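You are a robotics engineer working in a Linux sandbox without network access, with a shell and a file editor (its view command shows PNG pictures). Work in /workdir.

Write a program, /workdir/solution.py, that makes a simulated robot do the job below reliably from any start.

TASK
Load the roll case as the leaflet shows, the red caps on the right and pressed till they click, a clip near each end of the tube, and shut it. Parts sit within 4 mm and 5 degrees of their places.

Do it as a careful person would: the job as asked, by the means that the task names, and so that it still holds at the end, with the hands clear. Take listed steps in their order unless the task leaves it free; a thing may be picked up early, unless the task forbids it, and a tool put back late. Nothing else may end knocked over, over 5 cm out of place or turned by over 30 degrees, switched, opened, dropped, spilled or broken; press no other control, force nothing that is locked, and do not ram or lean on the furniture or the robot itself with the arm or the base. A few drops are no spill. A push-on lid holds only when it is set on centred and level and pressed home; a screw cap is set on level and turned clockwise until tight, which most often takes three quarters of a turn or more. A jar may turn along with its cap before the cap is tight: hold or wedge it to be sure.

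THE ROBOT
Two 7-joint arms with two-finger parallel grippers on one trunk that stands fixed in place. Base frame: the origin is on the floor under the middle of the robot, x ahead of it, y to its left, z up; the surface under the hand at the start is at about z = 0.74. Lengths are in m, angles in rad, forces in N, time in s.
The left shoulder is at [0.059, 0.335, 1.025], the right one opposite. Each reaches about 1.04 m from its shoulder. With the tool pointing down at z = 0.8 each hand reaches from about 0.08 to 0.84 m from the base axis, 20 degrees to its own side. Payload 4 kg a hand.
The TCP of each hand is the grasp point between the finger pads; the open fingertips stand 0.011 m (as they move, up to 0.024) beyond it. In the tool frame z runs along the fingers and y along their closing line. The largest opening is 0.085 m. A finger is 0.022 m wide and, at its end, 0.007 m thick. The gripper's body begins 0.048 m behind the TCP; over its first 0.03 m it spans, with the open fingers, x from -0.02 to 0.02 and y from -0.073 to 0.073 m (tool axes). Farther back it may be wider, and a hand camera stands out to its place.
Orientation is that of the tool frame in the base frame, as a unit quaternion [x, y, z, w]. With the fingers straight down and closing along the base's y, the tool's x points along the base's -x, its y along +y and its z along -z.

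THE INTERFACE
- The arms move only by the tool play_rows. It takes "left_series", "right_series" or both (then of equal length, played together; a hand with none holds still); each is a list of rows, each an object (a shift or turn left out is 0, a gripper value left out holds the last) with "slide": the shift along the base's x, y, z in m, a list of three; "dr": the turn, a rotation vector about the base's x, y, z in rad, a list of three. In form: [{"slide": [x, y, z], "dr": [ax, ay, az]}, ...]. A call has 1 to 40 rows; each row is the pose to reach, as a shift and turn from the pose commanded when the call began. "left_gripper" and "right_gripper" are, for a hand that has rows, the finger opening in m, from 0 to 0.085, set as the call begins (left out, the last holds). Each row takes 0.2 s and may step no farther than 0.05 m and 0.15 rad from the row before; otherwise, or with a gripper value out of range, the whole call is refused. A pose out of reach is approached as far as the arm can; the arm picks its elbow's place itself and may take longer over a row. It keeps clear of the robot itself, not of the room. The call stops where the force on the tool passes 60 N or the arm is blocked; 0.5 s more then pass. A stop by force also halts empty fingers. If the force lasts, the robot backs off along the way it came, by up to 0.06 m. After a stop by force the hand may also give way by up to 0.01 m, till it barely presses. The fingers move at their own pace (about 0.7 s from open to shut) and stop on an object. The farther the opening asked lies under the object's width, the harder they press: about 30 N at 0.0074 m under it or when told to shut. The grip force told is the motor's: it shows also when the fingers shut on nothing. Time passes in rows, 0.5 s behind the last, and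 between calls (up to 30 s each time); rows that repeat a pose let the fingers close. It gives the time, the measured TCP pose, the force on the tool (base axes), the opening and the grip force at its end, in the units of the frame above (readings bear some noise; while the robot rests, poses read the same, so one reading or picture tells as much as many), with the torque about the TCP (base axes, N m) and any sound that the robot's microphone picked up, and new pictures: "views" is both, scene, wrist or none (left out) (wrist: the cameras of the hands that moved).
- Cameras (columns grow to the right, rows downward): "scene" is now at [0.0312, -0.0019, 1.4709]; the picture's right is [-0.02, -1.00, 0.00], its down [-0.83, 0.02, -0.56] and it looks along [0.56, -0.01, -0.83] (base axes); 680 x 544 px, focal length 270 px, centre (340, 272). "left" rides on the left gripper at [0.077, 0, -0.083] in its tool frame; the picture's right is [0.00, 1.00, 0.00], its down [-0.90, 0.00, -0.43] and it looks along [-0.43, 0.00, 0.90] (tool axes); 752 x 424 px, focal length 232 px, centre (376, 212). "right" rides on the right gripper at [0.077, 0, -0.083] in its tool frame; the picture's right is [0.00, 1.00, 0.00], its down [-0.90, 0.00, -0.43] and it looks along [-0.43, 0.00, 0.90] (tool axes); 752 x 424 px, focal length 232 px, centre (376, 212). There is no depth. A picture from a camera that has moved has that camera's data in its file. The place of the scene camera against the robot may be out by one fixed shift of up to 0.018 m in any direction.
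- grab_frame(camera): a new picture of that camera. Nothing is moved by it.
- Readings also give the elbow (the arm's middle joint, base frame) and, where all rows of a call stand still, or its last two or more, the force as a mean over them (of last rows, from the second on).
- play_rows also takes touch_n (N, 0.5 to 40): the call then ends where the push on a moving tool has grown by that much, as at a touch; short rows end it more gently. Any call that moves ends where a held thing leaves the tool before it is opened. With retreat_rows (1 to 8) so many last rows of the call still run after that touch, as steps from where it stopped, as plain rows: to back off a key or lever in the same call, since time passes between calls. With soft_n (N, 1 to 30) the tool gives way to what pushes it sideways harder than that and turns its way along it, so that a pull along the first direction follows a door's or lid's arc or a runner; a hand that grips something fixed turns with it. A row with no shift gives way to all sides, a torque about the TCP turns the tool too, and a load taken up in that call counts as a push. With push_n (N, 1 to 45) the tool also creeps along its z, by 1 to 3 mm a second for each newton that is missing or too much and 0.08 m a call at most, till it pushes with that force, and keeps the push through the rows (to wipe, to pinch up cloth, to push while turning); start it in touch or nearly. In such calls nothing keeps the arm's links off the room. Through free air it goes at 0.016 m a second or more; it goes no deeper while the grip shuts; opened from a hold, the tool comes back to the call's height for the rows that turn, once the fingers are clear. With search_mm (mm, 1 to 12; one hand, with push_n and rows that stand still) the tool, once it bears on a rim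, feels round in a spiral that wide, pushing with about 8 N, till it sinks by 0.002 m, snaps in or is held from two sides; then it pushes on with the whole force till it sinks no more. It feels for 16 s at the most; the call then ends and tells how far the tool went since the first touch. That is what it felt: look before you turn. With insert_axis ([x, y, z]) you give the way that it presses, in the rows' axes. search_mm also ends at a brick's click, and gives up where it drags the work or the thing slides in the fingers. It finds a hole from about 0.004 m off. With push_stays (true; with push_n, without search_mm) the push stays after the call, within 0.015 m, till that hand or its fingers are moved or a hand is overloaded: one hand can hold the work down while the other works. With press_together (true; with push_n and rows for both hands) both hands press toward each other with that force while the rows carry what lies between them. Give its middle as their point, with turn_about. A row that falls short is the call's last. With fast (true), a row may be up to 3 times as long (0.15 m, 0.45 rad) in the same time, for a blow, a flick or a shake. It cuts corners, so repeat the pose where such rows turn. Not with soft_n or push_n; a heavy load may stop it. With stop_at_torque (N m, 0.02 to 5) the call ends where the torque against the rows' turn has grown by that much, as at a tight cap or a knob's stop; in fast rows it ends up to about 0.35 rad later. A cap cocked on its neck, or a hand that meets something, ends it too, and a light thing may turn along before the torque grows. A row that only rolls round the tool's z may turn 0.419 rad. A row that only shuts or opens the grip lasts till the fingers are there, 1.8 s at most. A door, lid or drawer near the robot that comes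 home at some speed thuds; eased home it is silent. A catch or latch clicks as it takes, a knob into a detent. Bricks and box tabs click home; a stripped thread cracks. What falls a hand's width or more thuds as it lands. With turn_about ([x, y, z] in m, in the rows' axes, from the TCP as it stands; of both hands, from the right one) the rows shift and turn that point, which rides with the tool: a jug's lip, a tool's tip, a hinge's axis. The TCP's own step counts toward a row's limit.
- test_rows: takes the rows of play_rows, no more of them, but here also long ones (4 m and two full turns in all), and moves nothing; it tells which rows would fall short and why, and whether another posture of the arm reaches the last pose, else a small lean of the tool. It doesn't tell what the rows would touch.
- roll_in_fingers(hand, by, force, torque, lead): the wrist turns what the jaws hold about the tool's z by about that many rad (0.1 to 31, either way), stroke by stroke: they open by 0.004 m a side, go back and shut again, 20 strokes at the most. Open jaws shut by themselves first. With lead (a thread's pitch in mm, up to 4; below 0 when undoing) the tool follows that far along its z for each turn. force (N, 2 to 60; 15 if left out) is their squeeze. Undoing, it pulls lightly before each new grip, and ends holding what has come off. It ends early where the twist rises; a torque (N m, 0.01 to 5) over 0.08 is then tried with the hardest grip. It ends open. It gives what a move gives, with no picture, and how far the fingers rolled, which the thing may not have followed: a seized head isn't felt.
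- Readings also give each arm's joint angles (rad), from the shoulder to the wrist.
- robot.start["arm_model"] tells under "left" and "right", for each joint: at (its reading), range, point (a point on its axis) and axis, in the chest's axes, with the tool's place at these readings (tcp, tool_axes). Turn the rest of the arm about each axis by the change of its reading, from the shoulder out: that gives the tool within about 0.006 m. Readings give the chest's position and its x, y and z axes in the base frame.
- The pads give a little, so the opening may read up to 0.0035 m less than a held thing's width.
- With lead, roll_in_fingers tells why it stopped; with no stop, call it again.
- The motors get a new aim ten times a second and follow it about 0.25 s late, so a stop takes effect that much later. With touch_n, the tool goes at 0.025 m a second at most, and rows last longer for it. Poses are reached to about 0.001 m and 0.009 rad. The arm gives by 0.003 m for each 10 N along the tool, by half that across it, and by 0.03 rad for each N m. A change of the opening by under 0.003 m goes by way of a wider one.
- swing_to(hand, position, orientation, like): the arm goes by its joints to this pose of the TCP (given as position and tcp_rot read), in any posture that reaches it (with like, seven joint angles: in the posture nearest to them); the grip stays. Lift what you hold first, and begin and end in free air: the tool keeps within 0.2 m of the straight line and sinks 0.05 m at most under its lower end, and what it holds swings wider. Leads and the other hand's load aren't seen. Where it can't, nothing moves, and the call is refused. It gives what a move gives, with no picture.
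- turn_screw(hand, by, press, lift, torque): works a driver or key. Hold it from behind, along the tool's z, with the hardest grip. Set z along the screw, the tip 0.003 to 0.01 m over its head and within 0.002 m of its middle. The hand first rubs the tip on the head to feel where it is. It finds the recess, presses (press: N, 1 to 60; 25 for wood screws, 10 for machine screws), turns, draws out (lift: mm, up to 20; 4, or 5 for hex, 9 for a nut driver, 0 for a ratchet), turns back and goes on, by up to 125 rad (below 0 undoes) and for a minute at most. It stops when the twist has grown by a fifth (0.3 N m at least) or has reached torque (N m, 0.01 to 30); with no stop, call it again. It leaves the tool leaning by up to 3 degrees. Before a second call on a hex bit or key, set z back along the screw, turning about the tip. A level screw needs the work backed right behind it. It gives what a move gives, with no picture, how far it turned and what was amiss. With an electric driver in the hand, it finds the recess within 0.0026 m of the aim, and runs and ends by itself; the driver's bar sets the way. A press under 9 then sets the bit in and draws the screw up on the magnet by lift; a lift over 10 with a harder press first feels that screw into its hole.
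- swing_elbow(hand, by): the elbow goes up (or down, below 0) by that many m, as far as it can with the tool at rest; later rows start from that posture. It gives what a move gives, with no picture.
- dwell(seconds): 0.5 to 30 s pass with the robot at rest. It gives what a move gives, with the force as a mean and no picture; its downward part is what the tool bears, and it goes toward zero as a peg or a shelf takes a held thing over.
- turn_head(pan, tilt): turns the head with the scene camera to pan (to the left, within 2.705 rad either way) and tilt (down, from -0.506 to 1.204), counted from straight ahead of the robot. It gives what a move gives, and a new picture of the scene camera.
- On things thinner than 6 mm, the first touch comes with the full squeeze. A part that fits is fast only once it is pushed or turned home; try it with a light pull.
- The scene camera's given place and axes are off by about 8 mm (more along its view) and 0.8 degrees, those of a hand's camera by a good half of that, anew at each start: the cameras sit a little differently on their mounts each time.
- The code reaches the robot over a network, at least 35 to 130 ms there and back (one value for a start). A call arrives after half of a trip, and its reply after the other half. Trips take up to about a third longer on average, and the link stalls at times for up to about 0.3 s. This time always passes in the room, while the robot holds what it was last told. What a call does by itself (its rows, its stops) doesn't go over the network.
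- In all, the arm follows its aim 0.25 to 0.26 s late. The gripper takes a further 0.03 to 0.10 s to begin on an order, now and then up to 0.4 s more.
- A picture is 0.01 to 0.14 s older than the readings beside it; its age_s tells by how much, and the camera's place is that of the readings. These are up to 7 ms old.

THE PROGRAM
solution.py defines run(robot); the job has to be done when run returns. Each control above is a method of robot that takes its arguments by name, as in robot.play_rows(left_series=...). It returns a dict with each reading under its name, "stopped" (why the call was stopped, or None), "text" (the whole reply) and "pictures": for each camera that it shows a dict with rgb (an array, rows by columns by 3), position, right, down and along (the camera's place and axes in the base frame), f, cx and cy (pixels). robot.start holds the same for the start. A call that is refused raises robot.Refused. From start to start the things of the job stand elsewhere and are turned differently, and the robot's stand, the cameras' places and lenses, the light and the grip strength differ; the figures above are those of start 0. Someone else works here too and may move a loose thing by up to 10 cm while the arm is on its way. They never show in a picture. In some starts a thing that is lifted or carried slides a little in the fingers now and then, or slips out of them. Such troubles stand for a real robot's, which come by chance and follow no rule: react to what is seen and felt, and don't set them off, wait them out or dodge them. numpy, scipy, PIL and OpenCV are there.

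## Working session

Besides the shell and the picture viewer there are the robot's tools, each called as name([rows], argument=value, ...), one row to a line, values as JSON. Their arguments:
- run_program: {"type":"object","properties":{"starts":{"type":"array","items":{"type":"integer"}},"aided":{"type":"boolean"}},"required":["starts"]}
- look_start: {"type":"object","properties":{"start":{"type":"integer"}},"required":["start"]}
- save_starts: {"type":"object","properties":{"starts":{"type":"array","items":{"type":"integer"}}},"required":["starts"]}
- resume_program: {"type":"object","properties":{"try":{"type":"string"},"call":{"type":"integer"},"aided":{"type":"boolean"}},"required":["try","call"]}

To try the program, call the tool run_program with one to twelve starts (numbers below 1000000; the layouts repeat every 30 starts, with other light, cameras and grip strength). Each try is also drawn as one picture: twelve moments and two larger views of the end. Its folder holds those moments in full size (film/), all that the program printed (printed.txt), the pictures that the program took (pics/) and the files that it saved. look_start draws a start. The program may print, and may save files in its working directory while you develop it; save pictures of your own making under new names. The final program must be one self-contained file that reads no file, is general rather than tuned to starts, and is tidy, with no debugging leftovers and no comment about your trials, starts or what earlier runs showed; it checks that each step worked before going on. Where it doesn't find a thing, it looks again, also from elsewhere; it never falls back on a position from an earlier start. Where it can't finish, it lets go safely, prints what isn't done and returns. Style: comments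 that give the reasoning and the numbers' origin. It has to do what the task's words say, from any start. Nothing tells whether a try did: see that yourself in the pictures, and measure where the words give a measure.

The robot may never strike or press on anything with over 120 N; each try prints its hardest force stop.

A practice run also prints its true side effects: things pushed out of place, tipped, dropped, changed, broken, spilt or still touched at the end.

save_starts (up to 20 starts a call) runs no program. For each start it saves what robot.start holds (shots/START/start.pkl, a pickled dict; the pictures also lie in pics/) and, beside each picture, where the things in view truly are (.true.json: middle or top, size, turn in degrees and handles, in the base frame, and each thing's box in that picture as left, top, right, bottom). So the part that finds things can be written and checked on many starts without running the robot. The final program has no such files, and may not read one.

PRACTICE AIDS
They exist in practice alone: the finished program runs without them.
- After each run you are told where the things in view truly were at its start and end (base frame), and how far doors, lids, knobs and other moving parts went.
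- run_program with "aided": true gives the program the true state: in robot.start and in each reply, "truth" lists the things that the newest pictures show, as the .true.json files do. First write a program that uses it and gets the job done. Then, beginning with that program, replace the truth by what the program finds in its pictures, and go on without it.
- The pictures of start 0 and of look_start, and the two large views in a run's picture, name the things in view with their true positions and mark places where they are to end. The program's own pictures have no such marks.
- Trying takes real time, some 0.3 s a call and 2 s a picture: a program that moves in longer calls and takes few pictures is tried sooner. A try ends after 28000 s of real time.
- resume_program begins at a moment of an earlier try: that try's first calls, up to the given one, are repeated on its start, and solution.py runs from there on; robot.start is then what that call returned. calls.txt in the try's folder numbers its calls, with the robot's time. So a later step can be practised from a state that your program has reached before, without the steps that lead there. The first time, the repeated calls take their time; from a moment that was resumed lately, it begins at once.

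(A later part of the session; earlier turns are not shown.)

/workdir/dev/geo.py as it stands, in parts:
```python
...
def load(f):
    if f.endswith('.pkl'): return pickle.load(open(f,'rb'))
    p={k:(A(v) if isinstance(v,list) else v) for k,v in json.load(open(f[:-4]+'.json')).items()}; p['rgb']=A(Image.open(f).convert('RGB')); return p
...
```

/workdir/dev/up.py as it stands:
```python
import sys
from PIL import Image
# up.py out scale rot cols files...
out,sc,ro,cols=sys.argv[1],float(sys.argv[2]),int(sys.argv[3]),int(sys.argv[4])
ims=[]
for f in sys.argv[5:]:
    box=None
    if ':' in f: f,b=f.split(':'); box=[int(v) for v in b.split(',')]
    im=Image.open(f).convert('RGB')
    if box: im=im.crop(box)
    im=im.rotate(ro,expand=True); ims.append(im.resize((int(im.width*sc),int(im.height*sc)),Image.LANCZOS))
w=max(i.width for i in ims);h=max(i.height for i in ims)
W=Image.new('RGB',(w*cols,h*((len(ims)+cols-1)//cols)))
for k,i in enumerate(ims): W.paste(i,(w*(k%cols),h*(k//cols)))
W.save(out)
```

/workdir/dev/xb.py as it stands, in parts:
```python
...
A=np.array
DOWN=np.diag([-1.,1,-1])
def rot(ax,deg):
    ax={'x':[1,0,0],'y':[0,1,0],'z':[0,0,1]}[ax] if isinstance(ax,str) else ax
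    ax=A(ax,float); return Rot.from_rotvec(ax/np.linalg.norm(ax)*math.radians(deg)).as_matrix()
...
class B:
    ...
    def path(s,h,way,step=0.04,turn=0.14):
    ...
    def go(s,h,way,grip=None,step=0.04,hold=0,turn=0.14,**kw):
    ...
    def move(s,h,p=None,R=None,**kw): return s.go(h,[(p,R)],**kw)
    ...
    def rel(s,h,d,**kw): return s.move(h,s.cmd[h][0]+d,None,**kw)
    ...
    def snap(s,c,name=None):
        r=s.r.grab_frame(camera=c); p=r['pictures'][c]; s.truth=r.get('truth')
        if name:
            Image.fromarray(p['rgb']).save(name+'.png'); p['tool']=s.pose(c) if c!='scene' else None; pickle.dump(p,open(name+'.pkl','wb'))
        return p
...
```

```bash
cd /workdir/runs/016_start0; cut -c1-125 printed.txt | grep -v "tube\|clip" | head -70; python ../../dev/up.py ../../dev/a.png 0.66 0 3 r0.png m1.png t0.png t1.png t2.png l0.png l1.png l105.png l90.png l80.png l70.png l60.png
```

```text
l 44.6 [0.42   0.051  0.9791] e [0.1 0.  0. ] 0.1 F [-0.5, -0.2, -0.3] M [-0.01, -0.01, 0.03] g 0.0348 0.1  J [-0.6, 1.1, -0.
l 45.8 [0.42   0.171  0.9791] e [-1.4  1.5  2.3] 0.1 F [-0.7, 0.2, 0.5] M [-0.02, 0.01, 0.03] g 0.0348 0.0  J [-0.9, 1.0, -0.
l 49.1 [0.42 0.25 0.98] e [-0.6  0.4  1.2] 0.23 F [-1.0, -0.5, 0.0] M [0.05, -0.05, 0.01] g 0.0348 0.1  J [-0.1, 0.2, -0.4, 1
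r 55.2 [ 0.42 -0.3   1.  ] e [0.4 4.9 0. ] 0.2 F [-0.1, 0.0, 0.0] M [0.0, -0.04, -0.01] g 0.0136 29.2  J [-0.2, 0.2, -0.3, 1.
l 58.2 [0.405 0.03  0.859] e [0.3 1.5 0.5] 0.43 F [1.0, 0.1, 0.1] M [0.01, 0.01, 0.01] g 0.0348 0.1  J [0.3, 0.7, -0.7, 1.7, 
   ! ["stopped in row 2 (left hand): the force on the tool changed by as much as was asked; the commanded pose now lies on th
l 62.3 [0.405 0.03  0.779] e [-1.1  2.2  2. ] 0.16 F [-0.5, 1.0, 0.0] M [0.02, -0.02, -0.02] g 0.0348 0.2 STOP J [0.3, 0.8, -
l 63.4 [0.4039 0.0322 0.781 ] e [ 0.2  0.2 -0.3] 0.11 F [1.1, -1.0, 0.4] M [-0.02, 0.01, -0.03] g 0.0208 29.9  J [0.3, 0.8, -
l 64.9 [0.4039 0.0322 0.931 ] e [ 1.6  0.3 -0.2] 0.0 F [0.0, 0.1, 0.5] M [0.0, -0.02, -0.03] g 0.0208 29.8  J [0.2, 0.6, -0.8
    inhand [-0.5 -0.5 21.8] [0.406, 0.032, 0.909] -90.0 1 [0.894, 0.924]
l 70.3 [0.42 0.25 0.98] e [ 1.  -0.6 -0.5] 0.23 F [-0.5, -0.5, 0.1] M [-0.05, 0.01, -0.03] g 0.0208 30.1  J [-1.0, 1.0, -0.6,
r 72.3 [ 0.42  -0.08   0.994] e [-0.6  6.5  0.7] 0.2 F [0.5, -0.3, -0.5] M [0.01, 0.02, -0.03] g 0.0136 29.6  J [0.3, 0.4, -0
l 74.0 [0.424 0.114 0.98 ] e [ 1.4  1.6 -1.3] 0.23 F [0.3, 4.8, -0.3] M [-0.01, 0.03, 0.0] g 0.0208 29.7  J [-0.8, 1.1, -0.7,
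   ! ["stopped in row 2 (left hand): the force on the tool changed by as much as was asked; the commanded pose now lies on th
l 75.1 [0.424 0.098 0.98 ] e [ 1.6 16.1 -1.1] 0.16 F [0.6, 0.5, 0.2] M [0.0, 0.0, 0.0] g 0.0208 30.1 STOP J [-0.8, 1.1, -0.7,
  R [-0.5, -0.6, -0.5] [0.01, 0.01, 0.01]
l 75.9 [0.42  0.114 0.976] e [-0.5  0.3  0.5] 0.23 F [0.2, 0.0, 0.9] M [0.02, 0.0, 0.07] g 0.0208 29.8  J [-0.8, 1.1, -0.7, 2
   ! ["stopped in row 3 (left hand): the force on the tool changed by as much as was asked; the commanded pose now lies on th
l 77.1 [0.42  0.098 0.976] e [ 0.2 14.6  0. ] 0.23 F [0.5, -0.4, -0.8] M [0.01, 0.0, -0.01] g 0.0208 29.8 STOP J [-0.8, 1.1, 
  R [-0.1, -0.2, -1.5] [0.0, -0.02, 0.0]
l 77.9 [0.423 0.114 0.98 ] e [-0.1 -0.1  0.1] 0.23 F [-0.2, 0.2, 0.3] M [0.0, 0.02, -0.05] g 0.0208 30.0  J [-0.8, 1.1, -0.7,
l 79.3 [0.423 0.098 0.98 ] e [-1.3 -0.5  0.7] 0.23 F [0.7, -0.3, -1.2] M [0.03, 0.01, -0.01] g 0.0208 30.1  J [-0.7, 1.1, -0.
  R [-0.6, -0.4, 0.5] [0.0, -0.01, 0.08]
l 80.1 [0.42  0.114 0.977] e [-0.5  0.1  1. ] 0.23 F [-0.2, 0.0, 0.6] M [0.01, 0.01, 0.04] g 0.0208 29.3  J [-0.8, 1.1, -0.7,
   ! ["stopped in row 3 (left hand): the force on the tool changed by as much as was asked; the commanded pose now lies on th
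l 81.3 [0.42  0.098 0.977] e [-0.6 13.6  0.2] 0.16 F [-0.4, 0.3, -0.4] M [-0.03, -0.01, 0.02] g 0.0208 29.3 STOP J [-0.8, 1.1
  R [-0.4, -1.2, -0.8] [0.04, -0.02, 0.04]
l 82.2 [0.422 0.114 0.98 ] e [-0.2  0.   1. ] 0.19 F [-0.2, -0.5, 0.1] M [0.01, 0.02, 0.01] g 0.0208 29.7  J [-0.8, 1.1, -0.8
l 83.6 [0.422 0.098 0.98 ] e [-0.6  0.4  0.7] 0.23 F [1.4, -0.3, -0.5] M [0.01, -0.01, 0.01] g 0.0208 29.9  J [-0.7, 1.1, -0.
  R [-0.1, -0.1, 0.1] [0.07, 0.0, 0.06]
l 84.4 [0.42  0.114 0.978] e [-0.4  0.7  0.8] 0.16 F [0.5, -0.1, 0.5] M [0.02, 0.02, -0.04] g 0.0208 29.8  J [-0.8, 1.1, -0.8
l 85.8 [0.42  0.098 0.978] e [ 0.1 -0.2  0.5] 0.19 F [0.7, 0.6, 0.0] M [-0.03, 0.02, 0.03] g 0.0208 29.3  J [-0.7, 1.1, -0.8,
  R [-1.8, -0.4, -2.1] [-0.12, 0.02, 0.21]
l 86.7 [0.42  0.114 0.98 ] e [-0.6  0.1  1.6] 0.23 F [0.3, 0.2, 0.0] M [0.0, 0.02, -0.01] g 0.0208 30.1  J [-0.8, 1.1, -0.8, 
   ! ["stopped in row 3 (left hand): the force on the tool changed by as much as was asked; the commanded pose now lies on th
l 87.9 [0.42  0.098 0.98 ] e [ 0.1 10.   0.1] 0.19 F [0.4, 0.5, 0.6] M [-0.02, -0.01, 0.0] g 0.0208 29.7 STOP J [-0.8, 1.1, -
  R [-0.3, -0.9, -0.6] [0.0, 0.01, 0.08]
l 89.8 [0.42  0.052 0.98 ] e [-0.1 -0.1  0.3] 0.23 F [1.2, 0.3, -0.4] M [0.02, 0.0, 0.05] g 0.0208 29.4  J [-0.7, 1.1, -0.8, 
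l 90.7 [0.42  0.052 0.98 ] e [-0.8 -0.1  0.5] 0.36 F [0.3, 0.9, -0.6] M [0.01, 0.01, 0.01] g 0.035 0.1  J [-0.7, 1.1, -0.8, 2
l 91.9 [0.42  0.172 0.98 ] e [ 0.  -0.9  0.9] 0.32 F [-0.3, 0.4, 0.7] M [0.04, 0.01, 0.0] g 0.035 0.1  J [-0.9, 1.1, -0.7, 2.
l 95.1 [0.4  0.35 1.  ] e [ 0.8 -0.2  2.5] 0.11 F [-0.4, 0.4, -0.4] M [-0.01, 0.01, 0.03] g 0.035 0.1  J [-0.5, 0.2, -0.5, 1.
r 96.8 [ 0.4911 -0.0394  0.844 ] e [-0.2 -0.7 -0.7] 0.78 F [-0.9, -0.2, -1.4] M [-0.02, 0.03, -0.01] g 0.0136 30.2  J [0.4, 0
   ! ["stopped in row 5 (right hand): the force on the tool changed by as much as was asked; the commanded pose now lies on t
r 99.5 [ 0.4911 -0.0394  0.803 ] e [ 1.7 -1.4  3.6] 0.52 F [0.5, -0.3, -0.2] M [0.09, 0.07, 0.05] g 0.0136 30.0 STOP J [0.4, 
r 100.7 [ 0.4928 -0.0408  0.8066] e [0. 0. 0.] 0.0 F [0.1, 0.0, -0.6] M [0.01, -0.04, -0.01] g 0.0254 0.0  J [0.4, 0.8, -0.3,
r 101.9 [ 0.4928 -0.0408  0.9066] e [-2.1 -0.1 -0.9] 0.11 F [-0.1, -0.1, 0.0] M [-0.03, -0.04, 0.01] g 0.0254 0.1  J [0.4, 0.
r 107.5 [ 0.5843 -0.096   1.07  ] e [-0.9  1.4  0.2] 0.24 F [0.0, 0.0, -0.2] M [-0.03, -0.02, 0.0] g 0.0506 0.1  J [-0.0, 0.7
   ! ['right hand out of reach, approached as far as the arm can: row 4 (row 4: joint 4 at its end (1 is at the shoulder); sh
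r 109.3 [ 0.7713 -0.0889  1.0649] e [-52.7  -2.5   1. ] 0.36 F [0.1, 0.1, 0.6] M [-0.03, -0.02, -0.01] g 0.0506 0.1  J [0.4, 
   ! ['right hand out of reach, approached as far as the arm can: row 1 (row 1: joint 4 at its end (1 is at the shoulder); sh
r 110.5 [ 0.78   -0.0886  1.0157] e [-54.4  -3.2  43. ] 0.74 F [0.3, 0.8, -0.1] M [-0.01, 0.03, 0.04] g 0.0506 0.1  J [0.4, 1
r 112.9 [ 0.7541 -0.0896  1.0244] e [ 0.1 -0.6  4.8] 0.45 F [0.2, -0.1, 6.1] M [-0.03, -0.13, -0.01] g 0.0511 1.2  J [0.3, 1.
r 115.3 [ 0.7273 -0.0906  1.0298] e [ 1.1 -0.3  5.8] 1.02 F [2.1, 0.2, 7.4] M [-0.08, -0.25, -0.02] g 0.0517 2.6  J [0.1, 1.0
     lid 105.7
r 117.5 [ 0.6962 -0.0918  1.032 ] e [ 0.8 -0.5  8. ] 1.34 F [1.3, -2.2, 10.2] M [-0.07, -0.34, -0.11] g 0.0521 4.4  J [0.0, 0
     lid 97.8
r 119.9 [ 0.6573 -0.0932  1.0286] e [ 1.2 -0.4 10.8] 1.48 F [0.5, -5.4, 24.4] M [0.0, -0.81, -0.12] g 0.0533 9.1  J [-0.0, 0.
     lid 88.3
r 122.3 [ 0.6196 -0.0946  1.0185] e [ -3.7   2.  -18.5] 3.13 F [-1.0, -0.9, -0.1] M [0.0, 0.0, 0.01] g 0.051 0.9  J [-0.1, 0.
     lid 55.2
   ! ['heard: click']
r 124.5 [ 0.5843 -0.096   1.002 ] e [0.2 0.1 0.3] 0.51 F [-0.4, 0.3, 0.0] M [0.02, 0.01, -0.03] g 0.0504 0.1  J [-0.1, 0.6, -
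     lid -0.0
```

View /workdir/dev/a.png

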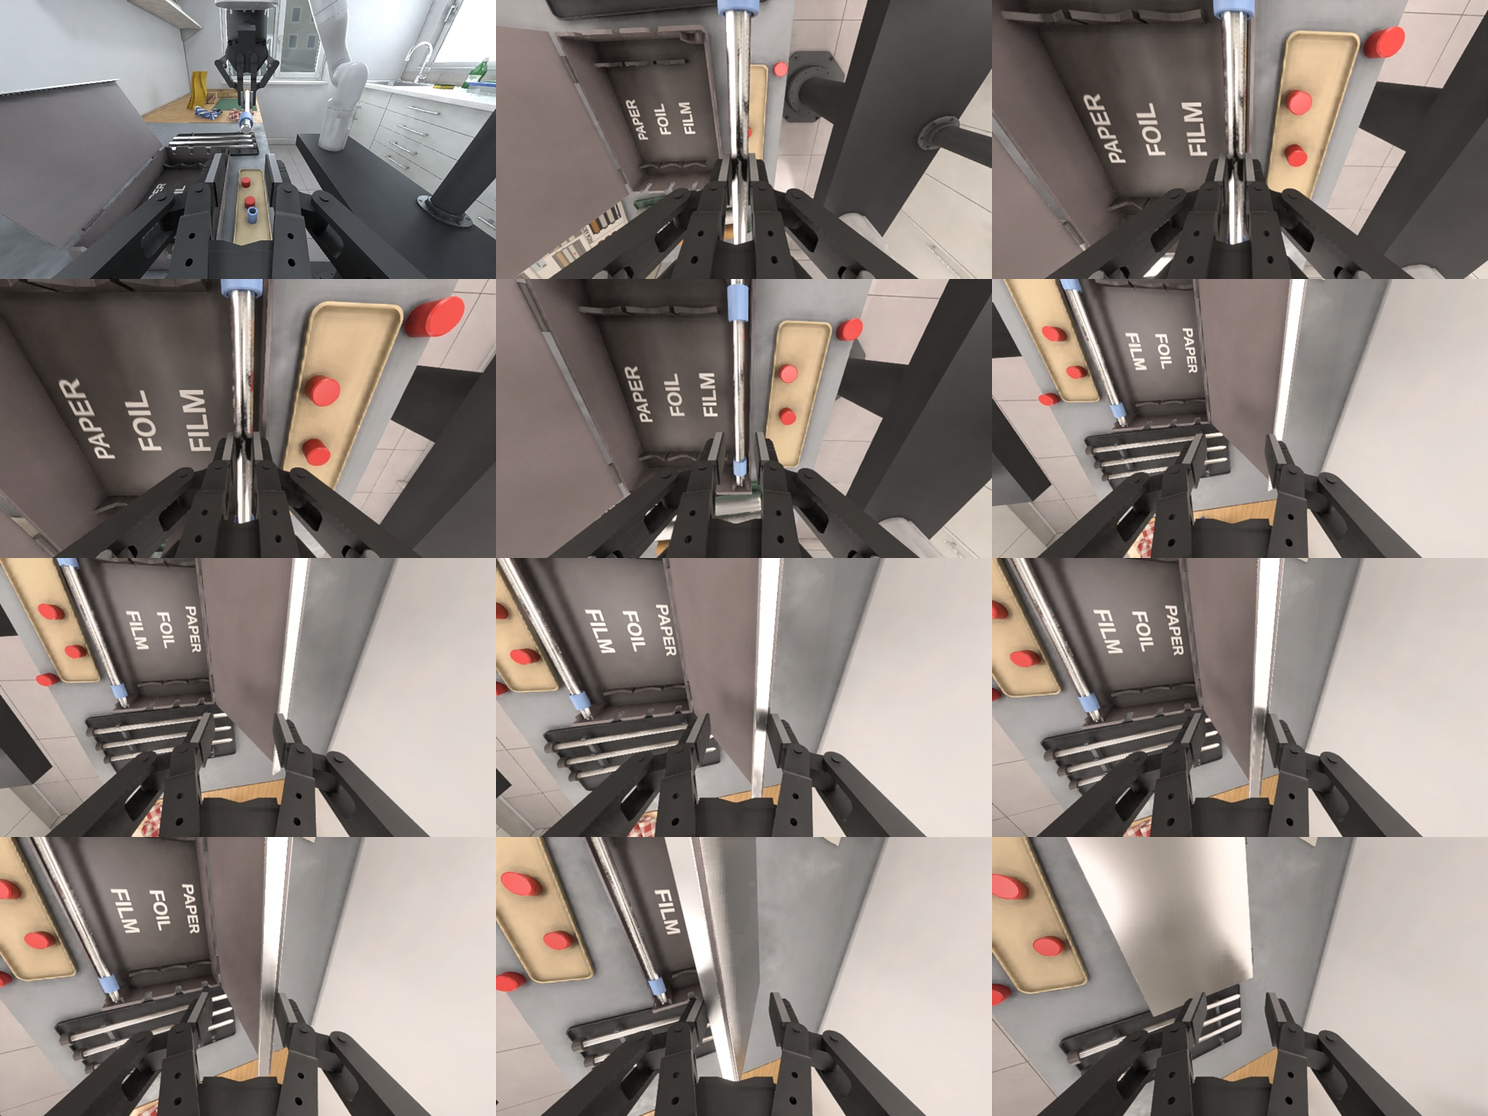

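```bash
cd /workdir; cat > solution.py <<'EOF'
import sys; sys.path.insert(0,'/workdir/dev')
from xb import *
def run(robot):
    b=B(robot)
    C=A([0.582,-0.036,0.74]); Y=rot('z',2.15)
    def at(x,y,z): return C+Y@A([x,y,z])/1000
    def st(cam='scene',name=None):
        b.snap(cam,name)
        for t in b.truth:
            if t['name']=='roll case lid' and t['now']<112: print('     lid',t['now'])
            if t['name']=='roll case': print('     case',t['centre'],t['yaw'])
    b.move('left',[0.35,0.5,1.05],rot('z',90)@DOWN)
    H=Y@rot('z',25)@rot('x',90)@rot('z',-90)@DOWN
    H=Y@rot('z',-25)@rot('x',100)@rot('z',-90)@DOWN
    b.go('right',[(at(100,-300,250),Y@rot('z',-90)@DOWN),(at(170,-215,240),H)]); st('right','s0')
    b.go('right',[(at(170,-215,190),H)]); st('right','s1')
    def edge(a,r=226): return at(112-r*math.cos(math.radians(a)),-80,68+r*math.sin(math.radians(a)))
    def pose(a,lean,e,side):
        G=Y@rot('y',-lean)@rot('z',-90)@DOWN
        back=Y@rot('y',-lean)@A([1,0,0.])
        return edge(a)-G[:,2]*(0.022-e/1000)+back*side/1000,G
    b.go('right',[(at(50,-300,330),Y@rot('z',-90)@DOWN),pose(112,35,-40,-12)],grip=0.045); st('right','l0')
    b.go('right',[pose(112,35,15,-12)],touch_n=3); st('right','l1')
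    for a,side in ((104,-18),(96,-18),(88,-12),(75,0),(60,10),(45,16),(30,16),(15,16),(6,16),(2,16),(0,16)):
        b.go('right',[pose(a,35+15*(112-a)/112,15,side)],step=0.01); st('right',f'l{a}')
    b.go('right',[pose(0,50,-20,16)],step=0.005); st('right','l2')
    G=Y@rot('z',-90)@DOWN
    b.go('right',[(at(-100,0,150),G)],grip=0.0)
    b.at('right',at(-100,0,65),G,0.024,touch_n=8); st('right','l3')
    b.rel('right',[0,0,0.1])
    H=Y@rot('x',65)@rot('z',-90)@DOWN
    b.go('right',[(at(-105,-260,200),H),(at(-105,-230,50),H)],grip=0.085); st('right','s2')
EOF
```

```text
(no output)
```

run_program(starts=[0], aided=true)

```text
start 0: the program ran to its end; ended at 51 s after 39 calls; force stops 0; side effects: none; picture: runs/017_start0/film.png
truly, at the start (base frame, m): roll case middle [0.582, -0.036, 0.774], turned -88.0 degrees; clear film roll middle [0.57, 0.298, 0.762], turned -78.0 degrees; aluminium foil roll middle [0.585, 0.23, 0.762], turned -78.0 degrees; parchment roll middle [0.555, 0.367, 0.763], turned -78.0 degrees; roll spindle middle [0.559, -0.266, 0.764], turned -86.0 degrees; roll spindle middle [0.563, -0.314, 0.764], turned -86.0 degrees; roll spindle middle [0.567, -0.362, 0.764], turned -86.0 degrees; guide tube middle [0.571, -0.41, 0.764], turned -86.0 degrees; guide clip middle [0.405, 0.076, 0.759], turned -90.0 degrees; guide clip middle [0.405, 0.03, 0.759], turned -90.0 degrees; spindle cap middle [0.41, -0.009, 0.754], turned -163.0 degrees; spindle cap middle [0.421, -0.081, 0.754], turned 11.0 degrees; spindle cap middle [0.344, -0.142, 0.75], turned 175.0 degrees; roll case lid middle [0.74, -0.03, 0.917], turned to 112.0 degrees (shut 0.0, open 112.0); roll tray middle [0.57, 0.298, 0.745], turned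 -78.0 degrees; spindle tray middle [0.565, -0.337, 0.752], turned -86.0 degrees
truly, at the end (base frame, m): roll case middle [0.582, -0.036, 0.774], turned -88.0 degrees; clear film roll middle [0.57, 0.298, 0.762], turned -78.0 degrees; aluminium foil roll middle [0.585, 0.23, 0.762], turned -78.0 degrees; parchment roll middle [0.555, 0.367, 0.763], turned -78.0 degrees; roll spindle middle [0.559, -0.266, 0.764], turned -86.0 degrees; roll spindle middle [0.563, -0.314, 0.764], turned -86.0 degrees; roll spindle middle [0.567, -0.362, 0.764], turned -86.0 degrees; guide tube middle [0.571, -0.41, 0.764], turned -86.0 degrees; guide clip middle [0.405, 0.076, 0.759], turned -90.0 degrees; guide clip middle [0.405, 0.03, 0.759], turned -90.0 degrees; spindle cap middle [0.41, -0.009, 0.754], turned -163.0 degrees; spindle cap middle [0.421, -0.081, 0.754], turned 11.0 degrees; spindle cap middle [0.344, -0.142, 0.75], turned 175.0 degrees; spindle tray middle [0.565, -0.337, 0.752], turned -86.0 degrees; roll case lid middle [0.575, -0.037, 0.81], turned to -0.0 degrees (shut 0.0, open 112.0); fittings tray middle [0.405, -0.02, 0.745], turned -90.0 degrees
truly, parts that move: roll case lid turns from 0 (shut) to 112 (open) degrees: 112 at the start, -0 to 112 on the way, -0 at the end
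1.   0.1] 0.24 F [-0.9, 0.4, -1.5] M [0.02, -0.03, 0.02] g 0.0451 0.4  J [0.1, 0.4, -0.6, 1.9, 1.2, 0.6, 0.1]
     case [0.582, -0.036, 0.774] -88.0
     lid 59.8
r 29.3 [ 0.5439 -0.1175  0.984 ] e [-0.4 -0.  -0.6] 0.33 F [-0.4, 0.1, -0.5] M [0.01, 0.0, 0.02] g 0.0451 0.3  J [0.2, 0.3, -0.6, 2.1, 1.4, 0.6, -0.3]
     case [0.582, -0.036, 0.774] -88.0
     lid 46.2
r 31.3 [ 0.5074 -0.1189  0.9374] e [-0.1 -0.7  0.4] 0.14 F [-0.2, -0.1, -1.0] M [-0.04, 0.04, -0.01] g 0.0451 0.0  J [0.3, 0.4, -0.5, 2.2, 1.8, 0.7, -0.7]
     case [0.582, -0.036, 0.774] -88.0
     lid 31.3
r 33.2 [ 0.4843 -0.1197  0.8831] e [-1.1 -0.3  0. ] 0.19 F [-0.8, -0.9, -1.2] M [-0.04, 0.0, 0.02] g 0.0451 0.8  J [0.4, 0.6, -0.6, 2.4, 2.0, 0.9, -1.1]
     case [0.582, -0.036, 0.774] -88.0
     lid 15.8
r 34.8 [ 0.4775 -0.12    0.8483] e [-0.7 -0.5  0.3] 0.18 F [-0.8, -1.2, -1.3] M [-0.03, 0.03, 0.03] g 0.0456 1.0  J [0.4, 0.7, -0.5, 2.4, 2.2, 1.1, -1.2]
     case [0.582, -0.036, 0.774] -88.0
     lid 6.7
r 36.0 [ 0.4762 -0.12    0.8326] e [-1.2 -1.2 -0.8] 0.28 F [-1.5, -0.9, -1.8] M [0.01, 0.0, -0.02] g 0.0456 1.0  J [0.4, 0.8, -0.5, 2.4, 2.2, 1.2, -1.3]
     case [0.582, -0.036, 0.774] -88.0
     lid 2.1
   ! ['heard: click']
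r 37.0 [ 0.476  -0.12    0.8248] e [-1.  -1.2  0. ] 0.25 F [-3.0, -0.4, -2.2] M [-0.01, 0.02, 0.0] g 0.0456 1.3  J [0.5, 0.8, -0.5, 2.4, 2.2, 1.2, -1.3]
     case [0.582, -0.036, 0.774] -88.0
     lid 0.4
r 39.2 [ 0.4492 -0.121   0.8473] e [-0.2 -0.7  1. ] 0.3 F [-0.4, 0.5, -0.7] M [-0.01, -0.01, -0.03] g 0.0451 0.0  J [0.5, 0.7, -0.6, 2.5, 2.1, 1.2, -1.3]
     case [0.582, -0.036, 0.774] -88.0
     lid -0.0
r 42.1 [ 0.4821 -0.0398  0.89  ] e [0.4 0.7 0.2] 0.33 F [0.4, 0.0, 1.5] M [-0.02, 0.03, -0.01] g 0.0 24.1  J [0.0, 0.9, -1.1, 1.5, 0.8, 1.2, 0.4]
   ! ["stopped in row 2 (right hand): the force on the tool changed by as much as was asked; the commanded pose now lies on the row's line, as far along as the tool got"]
r 45.3 [ 0.4821 -0.0398  0.829 ] e [1.2 0.2 7.3] 0.26 F [0.1, -0.4, 0.3] M [0.0, -0.01, 0.0] g 0.0 20.1 STOP J [0.1, 0.9, -1.0, 1.5, 0.9, 1.1, 0.3]
     case [0.582, -0.036, 0.774] -88.0
     lid -0.0
r 47.5 [ 0.4833 -0.0396  0.9363] e [-1.9  0.1  1.1] 0.0 F [0.4, -0.3, -0.1] M [0.02, -0.01, 0.01] g 0.0 24.0  J [0.0, 0.8, -1.1, 1.4, 0.7, 1.3, 0.4]
r 51.4 [ 0.4857 -0.2698  0.79  ] e [-1.4 -2.3 -0.1] 0.42 F [-0.1, 0.0, 0.1] M [-0.03, -0.02, -0.01] g 0.0851 0.1  J [-1.1, 1.8, -1.4, 1.6, 0.6, 1.1, 1.5]
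     case [0.582, -0.036, 0.774] -88.0
     lid -0.0
```

```bash
cd /workdir/runs/017_start0; cut -c1-135 printed.txt | grep -v "case" | head -20; python ../../dev/up.py ../../dev/a.png 0.66 0 3 s0.png s1.png l0.png l1.png l96.png l60.png l6.png l2.png s2.png
```

```text
l 3.1 [0.35 0.5  1.05] e [ 1.5 -2.1 -0.9] 0.28 F [-0.4, -0.3, -0.4] M [-0.01, 0.02, 0.0] g 0.0853 0.0  J [-0.8, 0.1, -0.3, 1.8, 0.0, 1.
r 8.7 [ 0.7599 -0.2445  0.98  ] e [0.2 0.1 0.2] 0.26 F [0.3, 0.5, -0.5] M [-0.01, -0.02, -0.01] g 0.0851 0.0  J [-0.8, 1.8, -1.6, 1.1, 
r 9.9 [ 0.7599 -0.2445  0.93  ] e [-0.   0.4  0.1] 0.3 F [-0.3, -0.4, -0.5] M [-0.01, -0.01, -0.04] g 0.0851 0.1  J [-0.8, 1.8, -1.6, 1
r 15.5 [ 0.7362 -0.1103  1.0614] e [-2.6  1.  -1.3] 0.23 F [0.2, 0.2, -0.4] M [-0.02, 0.0, -0.02] g 0.0451 0.0  J [0.0, 0.7, -0.7, 1.2,
r 19.2 [ 0.7677 -0.1091  1.0164] e [-1.1 -0.4 -0.7] 0.29 F [-0.1, 1.0, 0.3] M [0.03, -0.04, 0.01] g 0.0451 0.0  J [0.1, 0.8, -0.7, 1.1,
r 20.8 [ 0.7329 -0.1104  1.0223] e [-0.2 -1.5  3.2] 0.28 F [2.0, -0.3, 2.6] M [-0.01, -0.12, -0.06] g 0.0462 2.0  J [0.0, 0.7, -0.7, 1.
     lid 106.2
r 22.4 [ 0.702  -0.1116  1.0275] e [ 0.4 -1.5  4.1] 0.9 F [1.5, -1.2, 6.0] M [-0.05, -0.16, -0.04] g 0.0462 2.5  J [0.0, 0.6, -0.7, 1.4
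     lid 98.3
r 23.8 [ 0.6753 -0.1126  1.0319] e [-0.5 -1.6  2.4] 0.2 F [0.2, -1.5, 3.3] M [0.01, -0.09, -0.01] g 0.0456 1.6  J [0.0, 0.6, -0.7, 1.5,
     lid 91.2
r 25.5 [ 0.634  -0.1141  1.0317] e [-0.6 -0.3 -0.1] 0.19 F [0.0, -0.1, 0.1] M [0.0, 0.01, -0.01] g 0.0451 0.1  J [0.0, 0.5, -0.7, 1.7, 
     lid 80.5
r 27.3 [ 0.5868 -0.1159  1.0156] e [-0.8 -1.   0.1] 0.24 F [-0.9, 0.4, -1.5] M [0.02, -0.03, 0.02] g 0.0451 0.4  J [0.1, 0.4, -0.6, 1.9
     lid 59.8
r 29.3 [ 0.5439 -0.1175  0.984 ] e [-0.4 -0.  -0.6] 0.33 F [-0.4, 0.1, -0.5] M [0.01, 0.0, 0.02] g 0.0451 0.3  J [0.2, 0.3, -0.6, 2.1, 
     lid 46.2
r 31.3 [ 0.5074 -0.1189  0.9374] e [-0.1 -0.7  0.4] 0.14 F [-0.2, -0.1, -1.0] M [-0.04, 0.04, -0.01] g 0.0451 0.0  J [0.3, 0.4, -0.5, 2
     lid 31.3
r 33.2 [ 0.4843 -0.1197  0.8831] e [-1.1 -0.3  0. ] 0.19 F [-0.8, -0.9, -1.2] M [-0.04, 0.0, 0.02] g 0.0451 0.8  J [0.4, 0.6, -0.6, 2.4
```

View /workdir/dev/a.png

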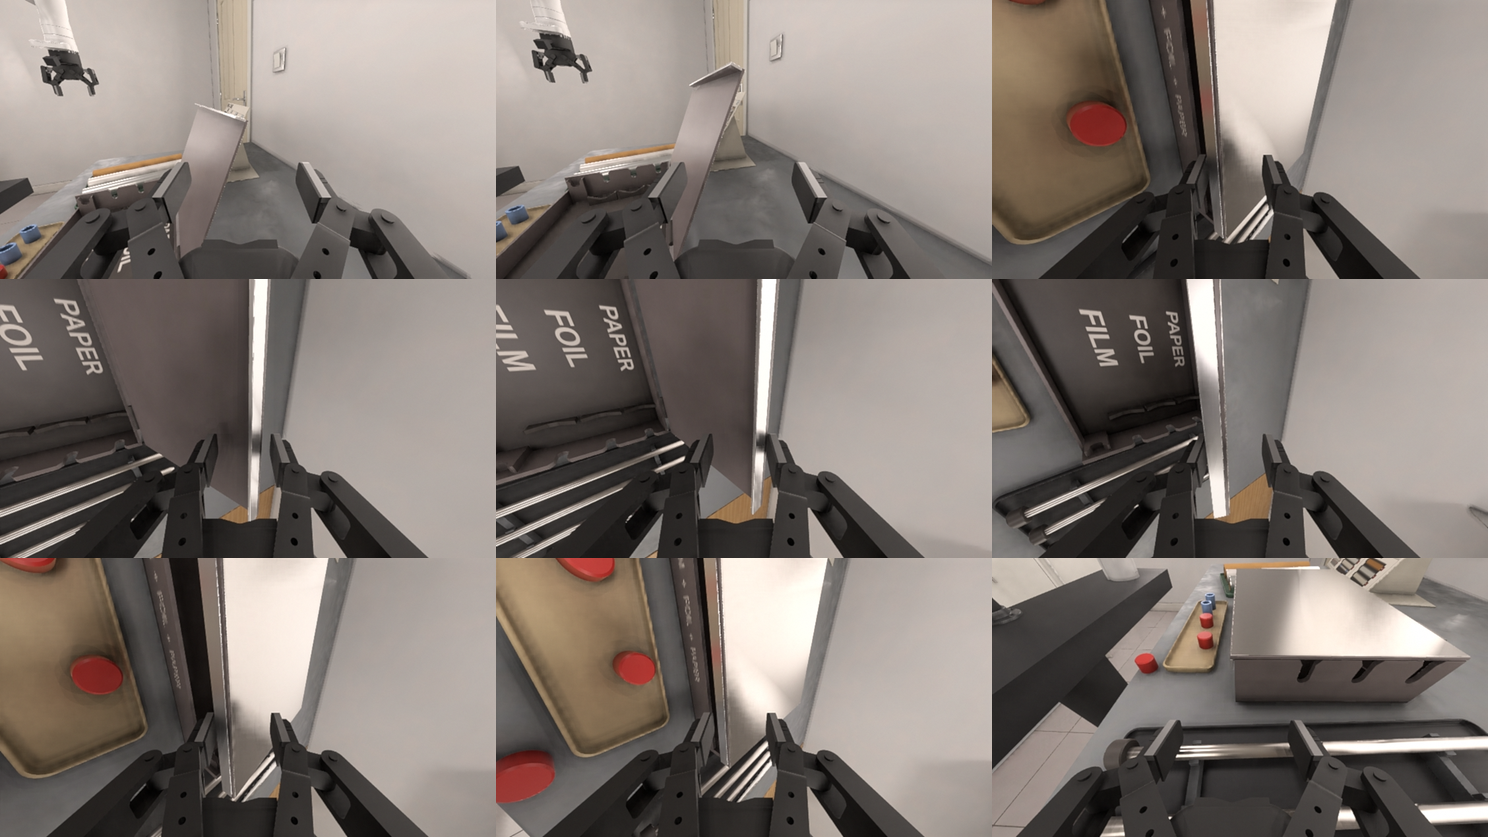

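```bash
mkdir -p /workdir/src; cd /workdir/src; cat > a_base.py <<'EOF'
import math

import cv2
import numpy as np
from scipy import ndimage, optimize
from scipy.spatial.transform import Rotation

# Lengths are in mm and angles in degrees, except where the robot is spoken to.
TABLE = 740.0
X, Y, Z = np.eye(3)
DOWN = np.diag([-1.0, 1.0, -1.0])       # fingers straight down, closing along the base's y


class Trouble(Exception):
    """A step did not work out. It may be tried again."""


def vec(*values):
    return np.array(values, float)


def norm(v):
    return float(np.linalg.norm(v))


def unit(v):
    return v / norm(v)


def spin(vector):
    """Rotation matrix of a rotation vector in degrees."""
    return Rotation.from_rotvec(np.radians(vector)).as_matrix()


def spin_of(matrix):
    return np.degrees(Rotation.from_matrix(matrix).as_rotvec())


def heading(v):
    return math.degrees(math.atan2(v[1], v[0]))


def across(axis, lean=0.0):
    """Tool axes for gripping a rod from above: x along it, then rolled round it by lean."""
    z = spin(axis * lean) @ unit(axis * axis[2] - Z)
    return np.column_stack([axis, np.cross(z, axis), z])


class Pose:
    """A frame: origin p and axes R (as columns)."""

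    def __init__(self, p, R):
        self.p, self.R = np.asarray(p, float), R

    def at(self, *xyz):
        return self.p + self.R @ vec(*xyz)

    def world(self, points):
        return self.p + np.asarray(points) @ self.R.T

    def local(self, points):
        return (np.asarray(points) - self.p) @ self.R

    def moved(self, shift):
        return Pose(self.p + shift, self.R)

    def back(self, distance):
        return self.moved(-distance * self.R[:, 2])


def placing(offset, point, R):
    """The tool pose with axes R that brings a spot given in tool axes to a point."""
    return Pose(point - R @ offset, R)
EOF
cat > c_hand.py <<'EOF'


# ---------------------------------------------------------------- the arms

class Hand:
    """One arm with its gripper and camera."""

    def __init__(self, robot, side, reading):
        self.robot, self.side, self.reading = robot, side, reading
        self.sign = 1 if side == "left" else -1
        self.shoulder = vec(59, 335 * self.sign, 1025)
        self.aim = self.pose                # where the tool was last asked to be
        self.mount = np.zeros(6)            # the camera's error on its mount
        self.heard = ""

    @property
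    def pose(self):
        return Pose(1000 * np.array(self.reading[self.side + "_position"]),
                    Rotation.from_quat(self.reading[self.side + "_tcp_rot"]).as_matrix())

    @property
    def gap(self):
        return 1000 * self.reading[self.side + "_finger_gap"]

    @property
    def force(self):
        return np.array(self.reading[self.side + "_ft_force"])

    def split(self, R):
        """R as (lean, yaw). The last joint allows about 30 degrees of yaw one way and 300
        the other, mirrored between the arms, so the yaw is counted within that range."""
        axis = np.cross(-Z, R[:, 2])
        lean = axis / max(norm(axis), 1e-9) * math.degrees(math.atan2(norm(axis), -R[2, 2]))
        yaw = heading((spin(-lean) @ R @ DOWN)[:, 0])
        return np.append(lean, self.sign * ((self.sign * yaw + 45) % 360 - 45))

    def path(self, way, step, about):
        """Poses row by row through the waypoints; the spot `about` (tool axes) goes straight."""
        poses, last = [], self.aim
        for goal in way:
            a, b = self.split(last.R), self.split(goal.R)
            p, q = last.world(about), goal.world(about)
            angle = math.radians(norm(b[:3] - a[:3]) + abs(b[3] - a[3]))
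            count = math.ceil(max(1, angle / 0.14, (norm(q - p) + angle * norm(about)) / step))
            for share in np.arange(1, count + 1) / count:
                c = a + (b - a) * share
                poses.append(placing(about, p + (q - p) * share, spin(c[:3]) @ spin(Z * c[3]) @ DOWN))
            last = goal
        return poses

    def series(self, poses, origin):
        return {self.side + "_series": [
            {"slide": ((pose.p - origin.p) / 1000).tolist(),
             "dr": np.radians(spin_of(pose.R @ origin.R.T)).tolist()} for pose in poses]}

    def play(self, poses, origin, **options):
        """One call of rows. Tells whether it ran to its end."""
        reply = self.robot.play_rows(**self.series(poses, origin), **options)
        self.reading.update(reply)
        self.heard += " ".join(line for line in reply["text"].splitlines() if line.startswith("heard"))
        LOG(self, poses[-1], reply)
        stop = reply["stopped"] or ""
        if stop or "out of reach" in reply["text"]:
            self.aim = self.pose
            if "as much as was asked" not in stop:
                raise Trouble(f"the {self.side} hand stopped short: {stop or 'out of reach'}")
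        return not stop

    def go(self, *way, grip=None, step=45, touch=None, hold=0, about=np.zeros(3)):
        """Move through the waypoints. False if a touch (in N) ended the move early."""
        poses = self.path(way, step, about)
        poses += poses[-1:] * hold
        options = {} if touch is None else {"touch_n": touch}
        if grip is not None:
            options[self.side + "_gripper"] = grip / 1000
        for first in range(0, len(poses), 20):      # 20 rows keep a call's turn under 180 degrees
            rows = poses[first:first + 20]
            if not self.play(rows, self.aim, **options):
                return False
            self.aim = rows[-1]
        return True

    def grip(self, opening):
        self.go(self.aim, grip=opening)

    def settle(self, about=np.zeros(3), within=0.8):
        """Friction in the joints leaves the tool a few mm off; ask again for what is missing.
        The correction stays in force for the moves that follow."""
        for _ in range(4):
            if norm(self.aim.world(about) - self.pose.world(about)) < within:
                break
            self.play([self.aim] * 2, self.pose)

    def stretch(self, pose):
        """How far the wrist, 310 mm behind the TCP, is from the middle of its range (mm).
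        It can be 245 to 735 mm from the shoulder."""
        return abs(norm(pose.back(310).p - self.shoulder) - 490)

    def can(self, *way):
        """Whether the arm can follow the waypoints from where it is."""
        if any(self.stretch(pose) > 232 for pose in way):
            return False
        poses = self.path(way, 150, np.zeros(3))
        poses = [poses[k] for k in np.unique(np.linspace(0, len(poses) - 1, 40).round().astype(int))]
        reply = self.robot.test_rows(**self.series(poses, self.aim))
        LOGTEST(self, way, reply)
        return not reply.get(self.side + " hand would fall short")

    def choose(self, ways):
        """The first of several lists of waypoints that the arm can follow."""
        for way in ways:
            if self.can(*way):
                return way
        raise Trouble(f"out of the {self.side} hand's reach")

    def rise(self, height=TABLE + 190):
        """The pose straight above the present one at which it is safe to travel."""
        return self.aim.moved(Z * max(0.0, height - self.aim.p[2]))

    def park(self):
        """Aside, out of the other arm's way and of the head camera's sight."""
        yaw = np.clip(self.sign * self.split(self.aim.R)[3], 40, 230) * self.sign
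        self.go(self.rise(), Pose(vec(320, 590 * self.sign, 1040), spin(Z * yaw) @ DOWN))
EOF
cd ..; python - <<'EOF'
import pickle
st=pickle.load(open('shots/0/start.pkl','rb'))
print(st.keys()); print(st['arm_model']['left']['range'], st['arm_model']['right']['range'])
EOF
grep -rh "test_rows" runs/*/calls.txt | head -3; grep -rh -i "fall short" runs/*/printed.txt | head -5
```

```text
dict_keys(['stopped', 'text', 'time_s', 'left_position', 'left_tcp_rot', 'left_ft_force', 'left_moment', 'left_finger_gap', 'left_finger_force', 'left_joint angles', 'left_elbow', 'right_position', 'right_tcp_rot', 'right_ft_force', 'right_moment', 'right_finger_gap', 'right_finger_force', 'right_joint angles', 'right_elbow', 'chest position', 'chest axes', 'head pan, tilt', 'pictures', 'arm_model'])
[[-3.05433, 3.05433], [-2.19911, 2.19911], [-3.05433, 3.05433], [0.03491, 2.53073], [-3.05433, 3.05433], [-2.04204, 2.04204], [-3.05433, 3.05433]] [[-3.05433, 3.05433], [-2.19911, 2.19911], [-3.05433, 3.05433], [0.03491, 2.53073], [-3.05433, 3.05433], [-2.04204, 2.04204], [-3.05433, 3.05433]]
1 0.1 s test_rows
1 0.1 s test_rows
1 0.1 s test_rows
{'stopped': None, 'text': 'right hand would fall short: row 1, 2 (row 1: joint 6, 7 at its end (1 is at the shoulder); short by 0.016 m and 0.244 rad; no clear posture reaches the last pose from here)', 'right hand would fall short': 'row 1, 2 (row 1: joint 6, 7 at its end (1 is at the shoulder); short by 0.016 m and 0.244 rad; no clear posture reaches the last pose from here)', 'truth': [{'name': 'roll case', 'centre': [0.582, -0.036, 0.774], 'size': [0.324, 0.218, 0.068], 'yaw': -88.0, 'tilt': 0, 'foot_top_z': [0.74, 0.808]}, {'name': 'clear film roll', 'centre': [0.57, 0.298, 0.762], 'size': [0.037, 0.037, 0.3], 'yaw': -78.0, 'tilt': 90, 'foot_top_z':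 [0.744, 0.781]}, {'name': 'aluminium foil roll', 'centre': [0.585, 0.23, 0.762], 'size': [0.037, 0.037, 0.3], 'yaw': -78.0, 'tilt': 90, 'foot_top_z': [0.744, 0.781]}, {'name': 'parchment roll', 'centre': [0.555, 0.367, 0.763], 'size': [0.038, 0.038, 0.3], 'yaw': -78.0, 'tilt': 90, 'foot_top_z': [0.744, 0.782]}, {'name': 'roll spindle', 'centre': [0.559, -0.266, 0.764], 'size': [0.026, 0.026, 0.356], 'yaw': -86.0, 'tilt': 90, 'foot_top_z': [0.75, 0.778]}, {'name': 'roll spindle', 'centre': [0.563, -0.314, 0.764], 'size': [0.026, 0.026, 0.356], 'yaw': -86.0, 'tilt': 90, 'foot_top_z': [0.75, 0.778]}, {'name': 'roll spindle', 'centre': [0.567, -0.362, 0.764], 'size': [0.026, 0.026, 0.356], 'yaw': -86.0, 'tilt': 90, 'foot_top_z': [0.75, 0.778]}, {'name': 'guide tube', 'centre': [0.571, -0.41, 0.764], 'size': [0.014, 0.014, 0.31], 'yaw': -86.0, 'tilt': 90, 'foot_top_z': [0.756, 0.772]}, {'name': 'guide clip', 'centre': [0.405, 0.076, 0.759], 'size': [0.021, 0.022, 0.03], 'yaw': -90.0, 'tilt': 0, 'foot_top_z': [0.744, 0.774]}, {'name': 'guide clip', 'centre': [0.405, 0.03, 0.759], 'size': [0.021, 0.022, 0.03], 'yaw': -90.0, 'tilt': 0, 'foot_top_z': [0.744, 0.774]}, {'name': 'spindle cap', 'centre': [0.41, -0.009, 0.754], 'size': [0.026, 0.026, 0.02], 'yaw': -163.0, 'tilt': 0, 'foot_top_z': [0.744, 0.764]}, {'name': 'spindle cap', 'centre': [0.421, -0.081, 0.754], 'size': [0.026, 0.026, 0.02], 'yaw': 11.0, 'tilt': 0, 'foot_top_z': [0.744, 0.764]}, {'name': 'spindle cap', 'centre': [0.344, -0.142, 0.75], 'size': [0.026, 0.026, 0.02], 'yaw': 175.0, 'tilt': 0, 'foot_top_z': [0.74, 0.76]}, {'name': 'roll case lid', 'centre': [0.74, -0.03, 0.917], 'handles': [[0.774, -0.028, 1.017]], 'moves': 'turns', 'axis': [-0.04, 1.0, 0.0], 'pivot': [0.694, -0.032, 0.808], 'now': 112.0, 'shut_open':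 [0.0, 112.0]}, {'name': 'roll tray', 'centre': [0.57, 0.298, 0.745], 'size': [0.22, 0.33, 0.011], 'yaw': -78.0, 'tilt': 0, 'foot_top_z': [0.74, 0.751]}, {'name': 'spindle tray', 'centre': [0.565, -0.337, 0.752], 'size': [0.21, 0.376, 0.025], 'yaw': -86.0, 'tilt': 0, 'foot_top_z': [0.74, 0.765]}], 'pictures': {}}
```

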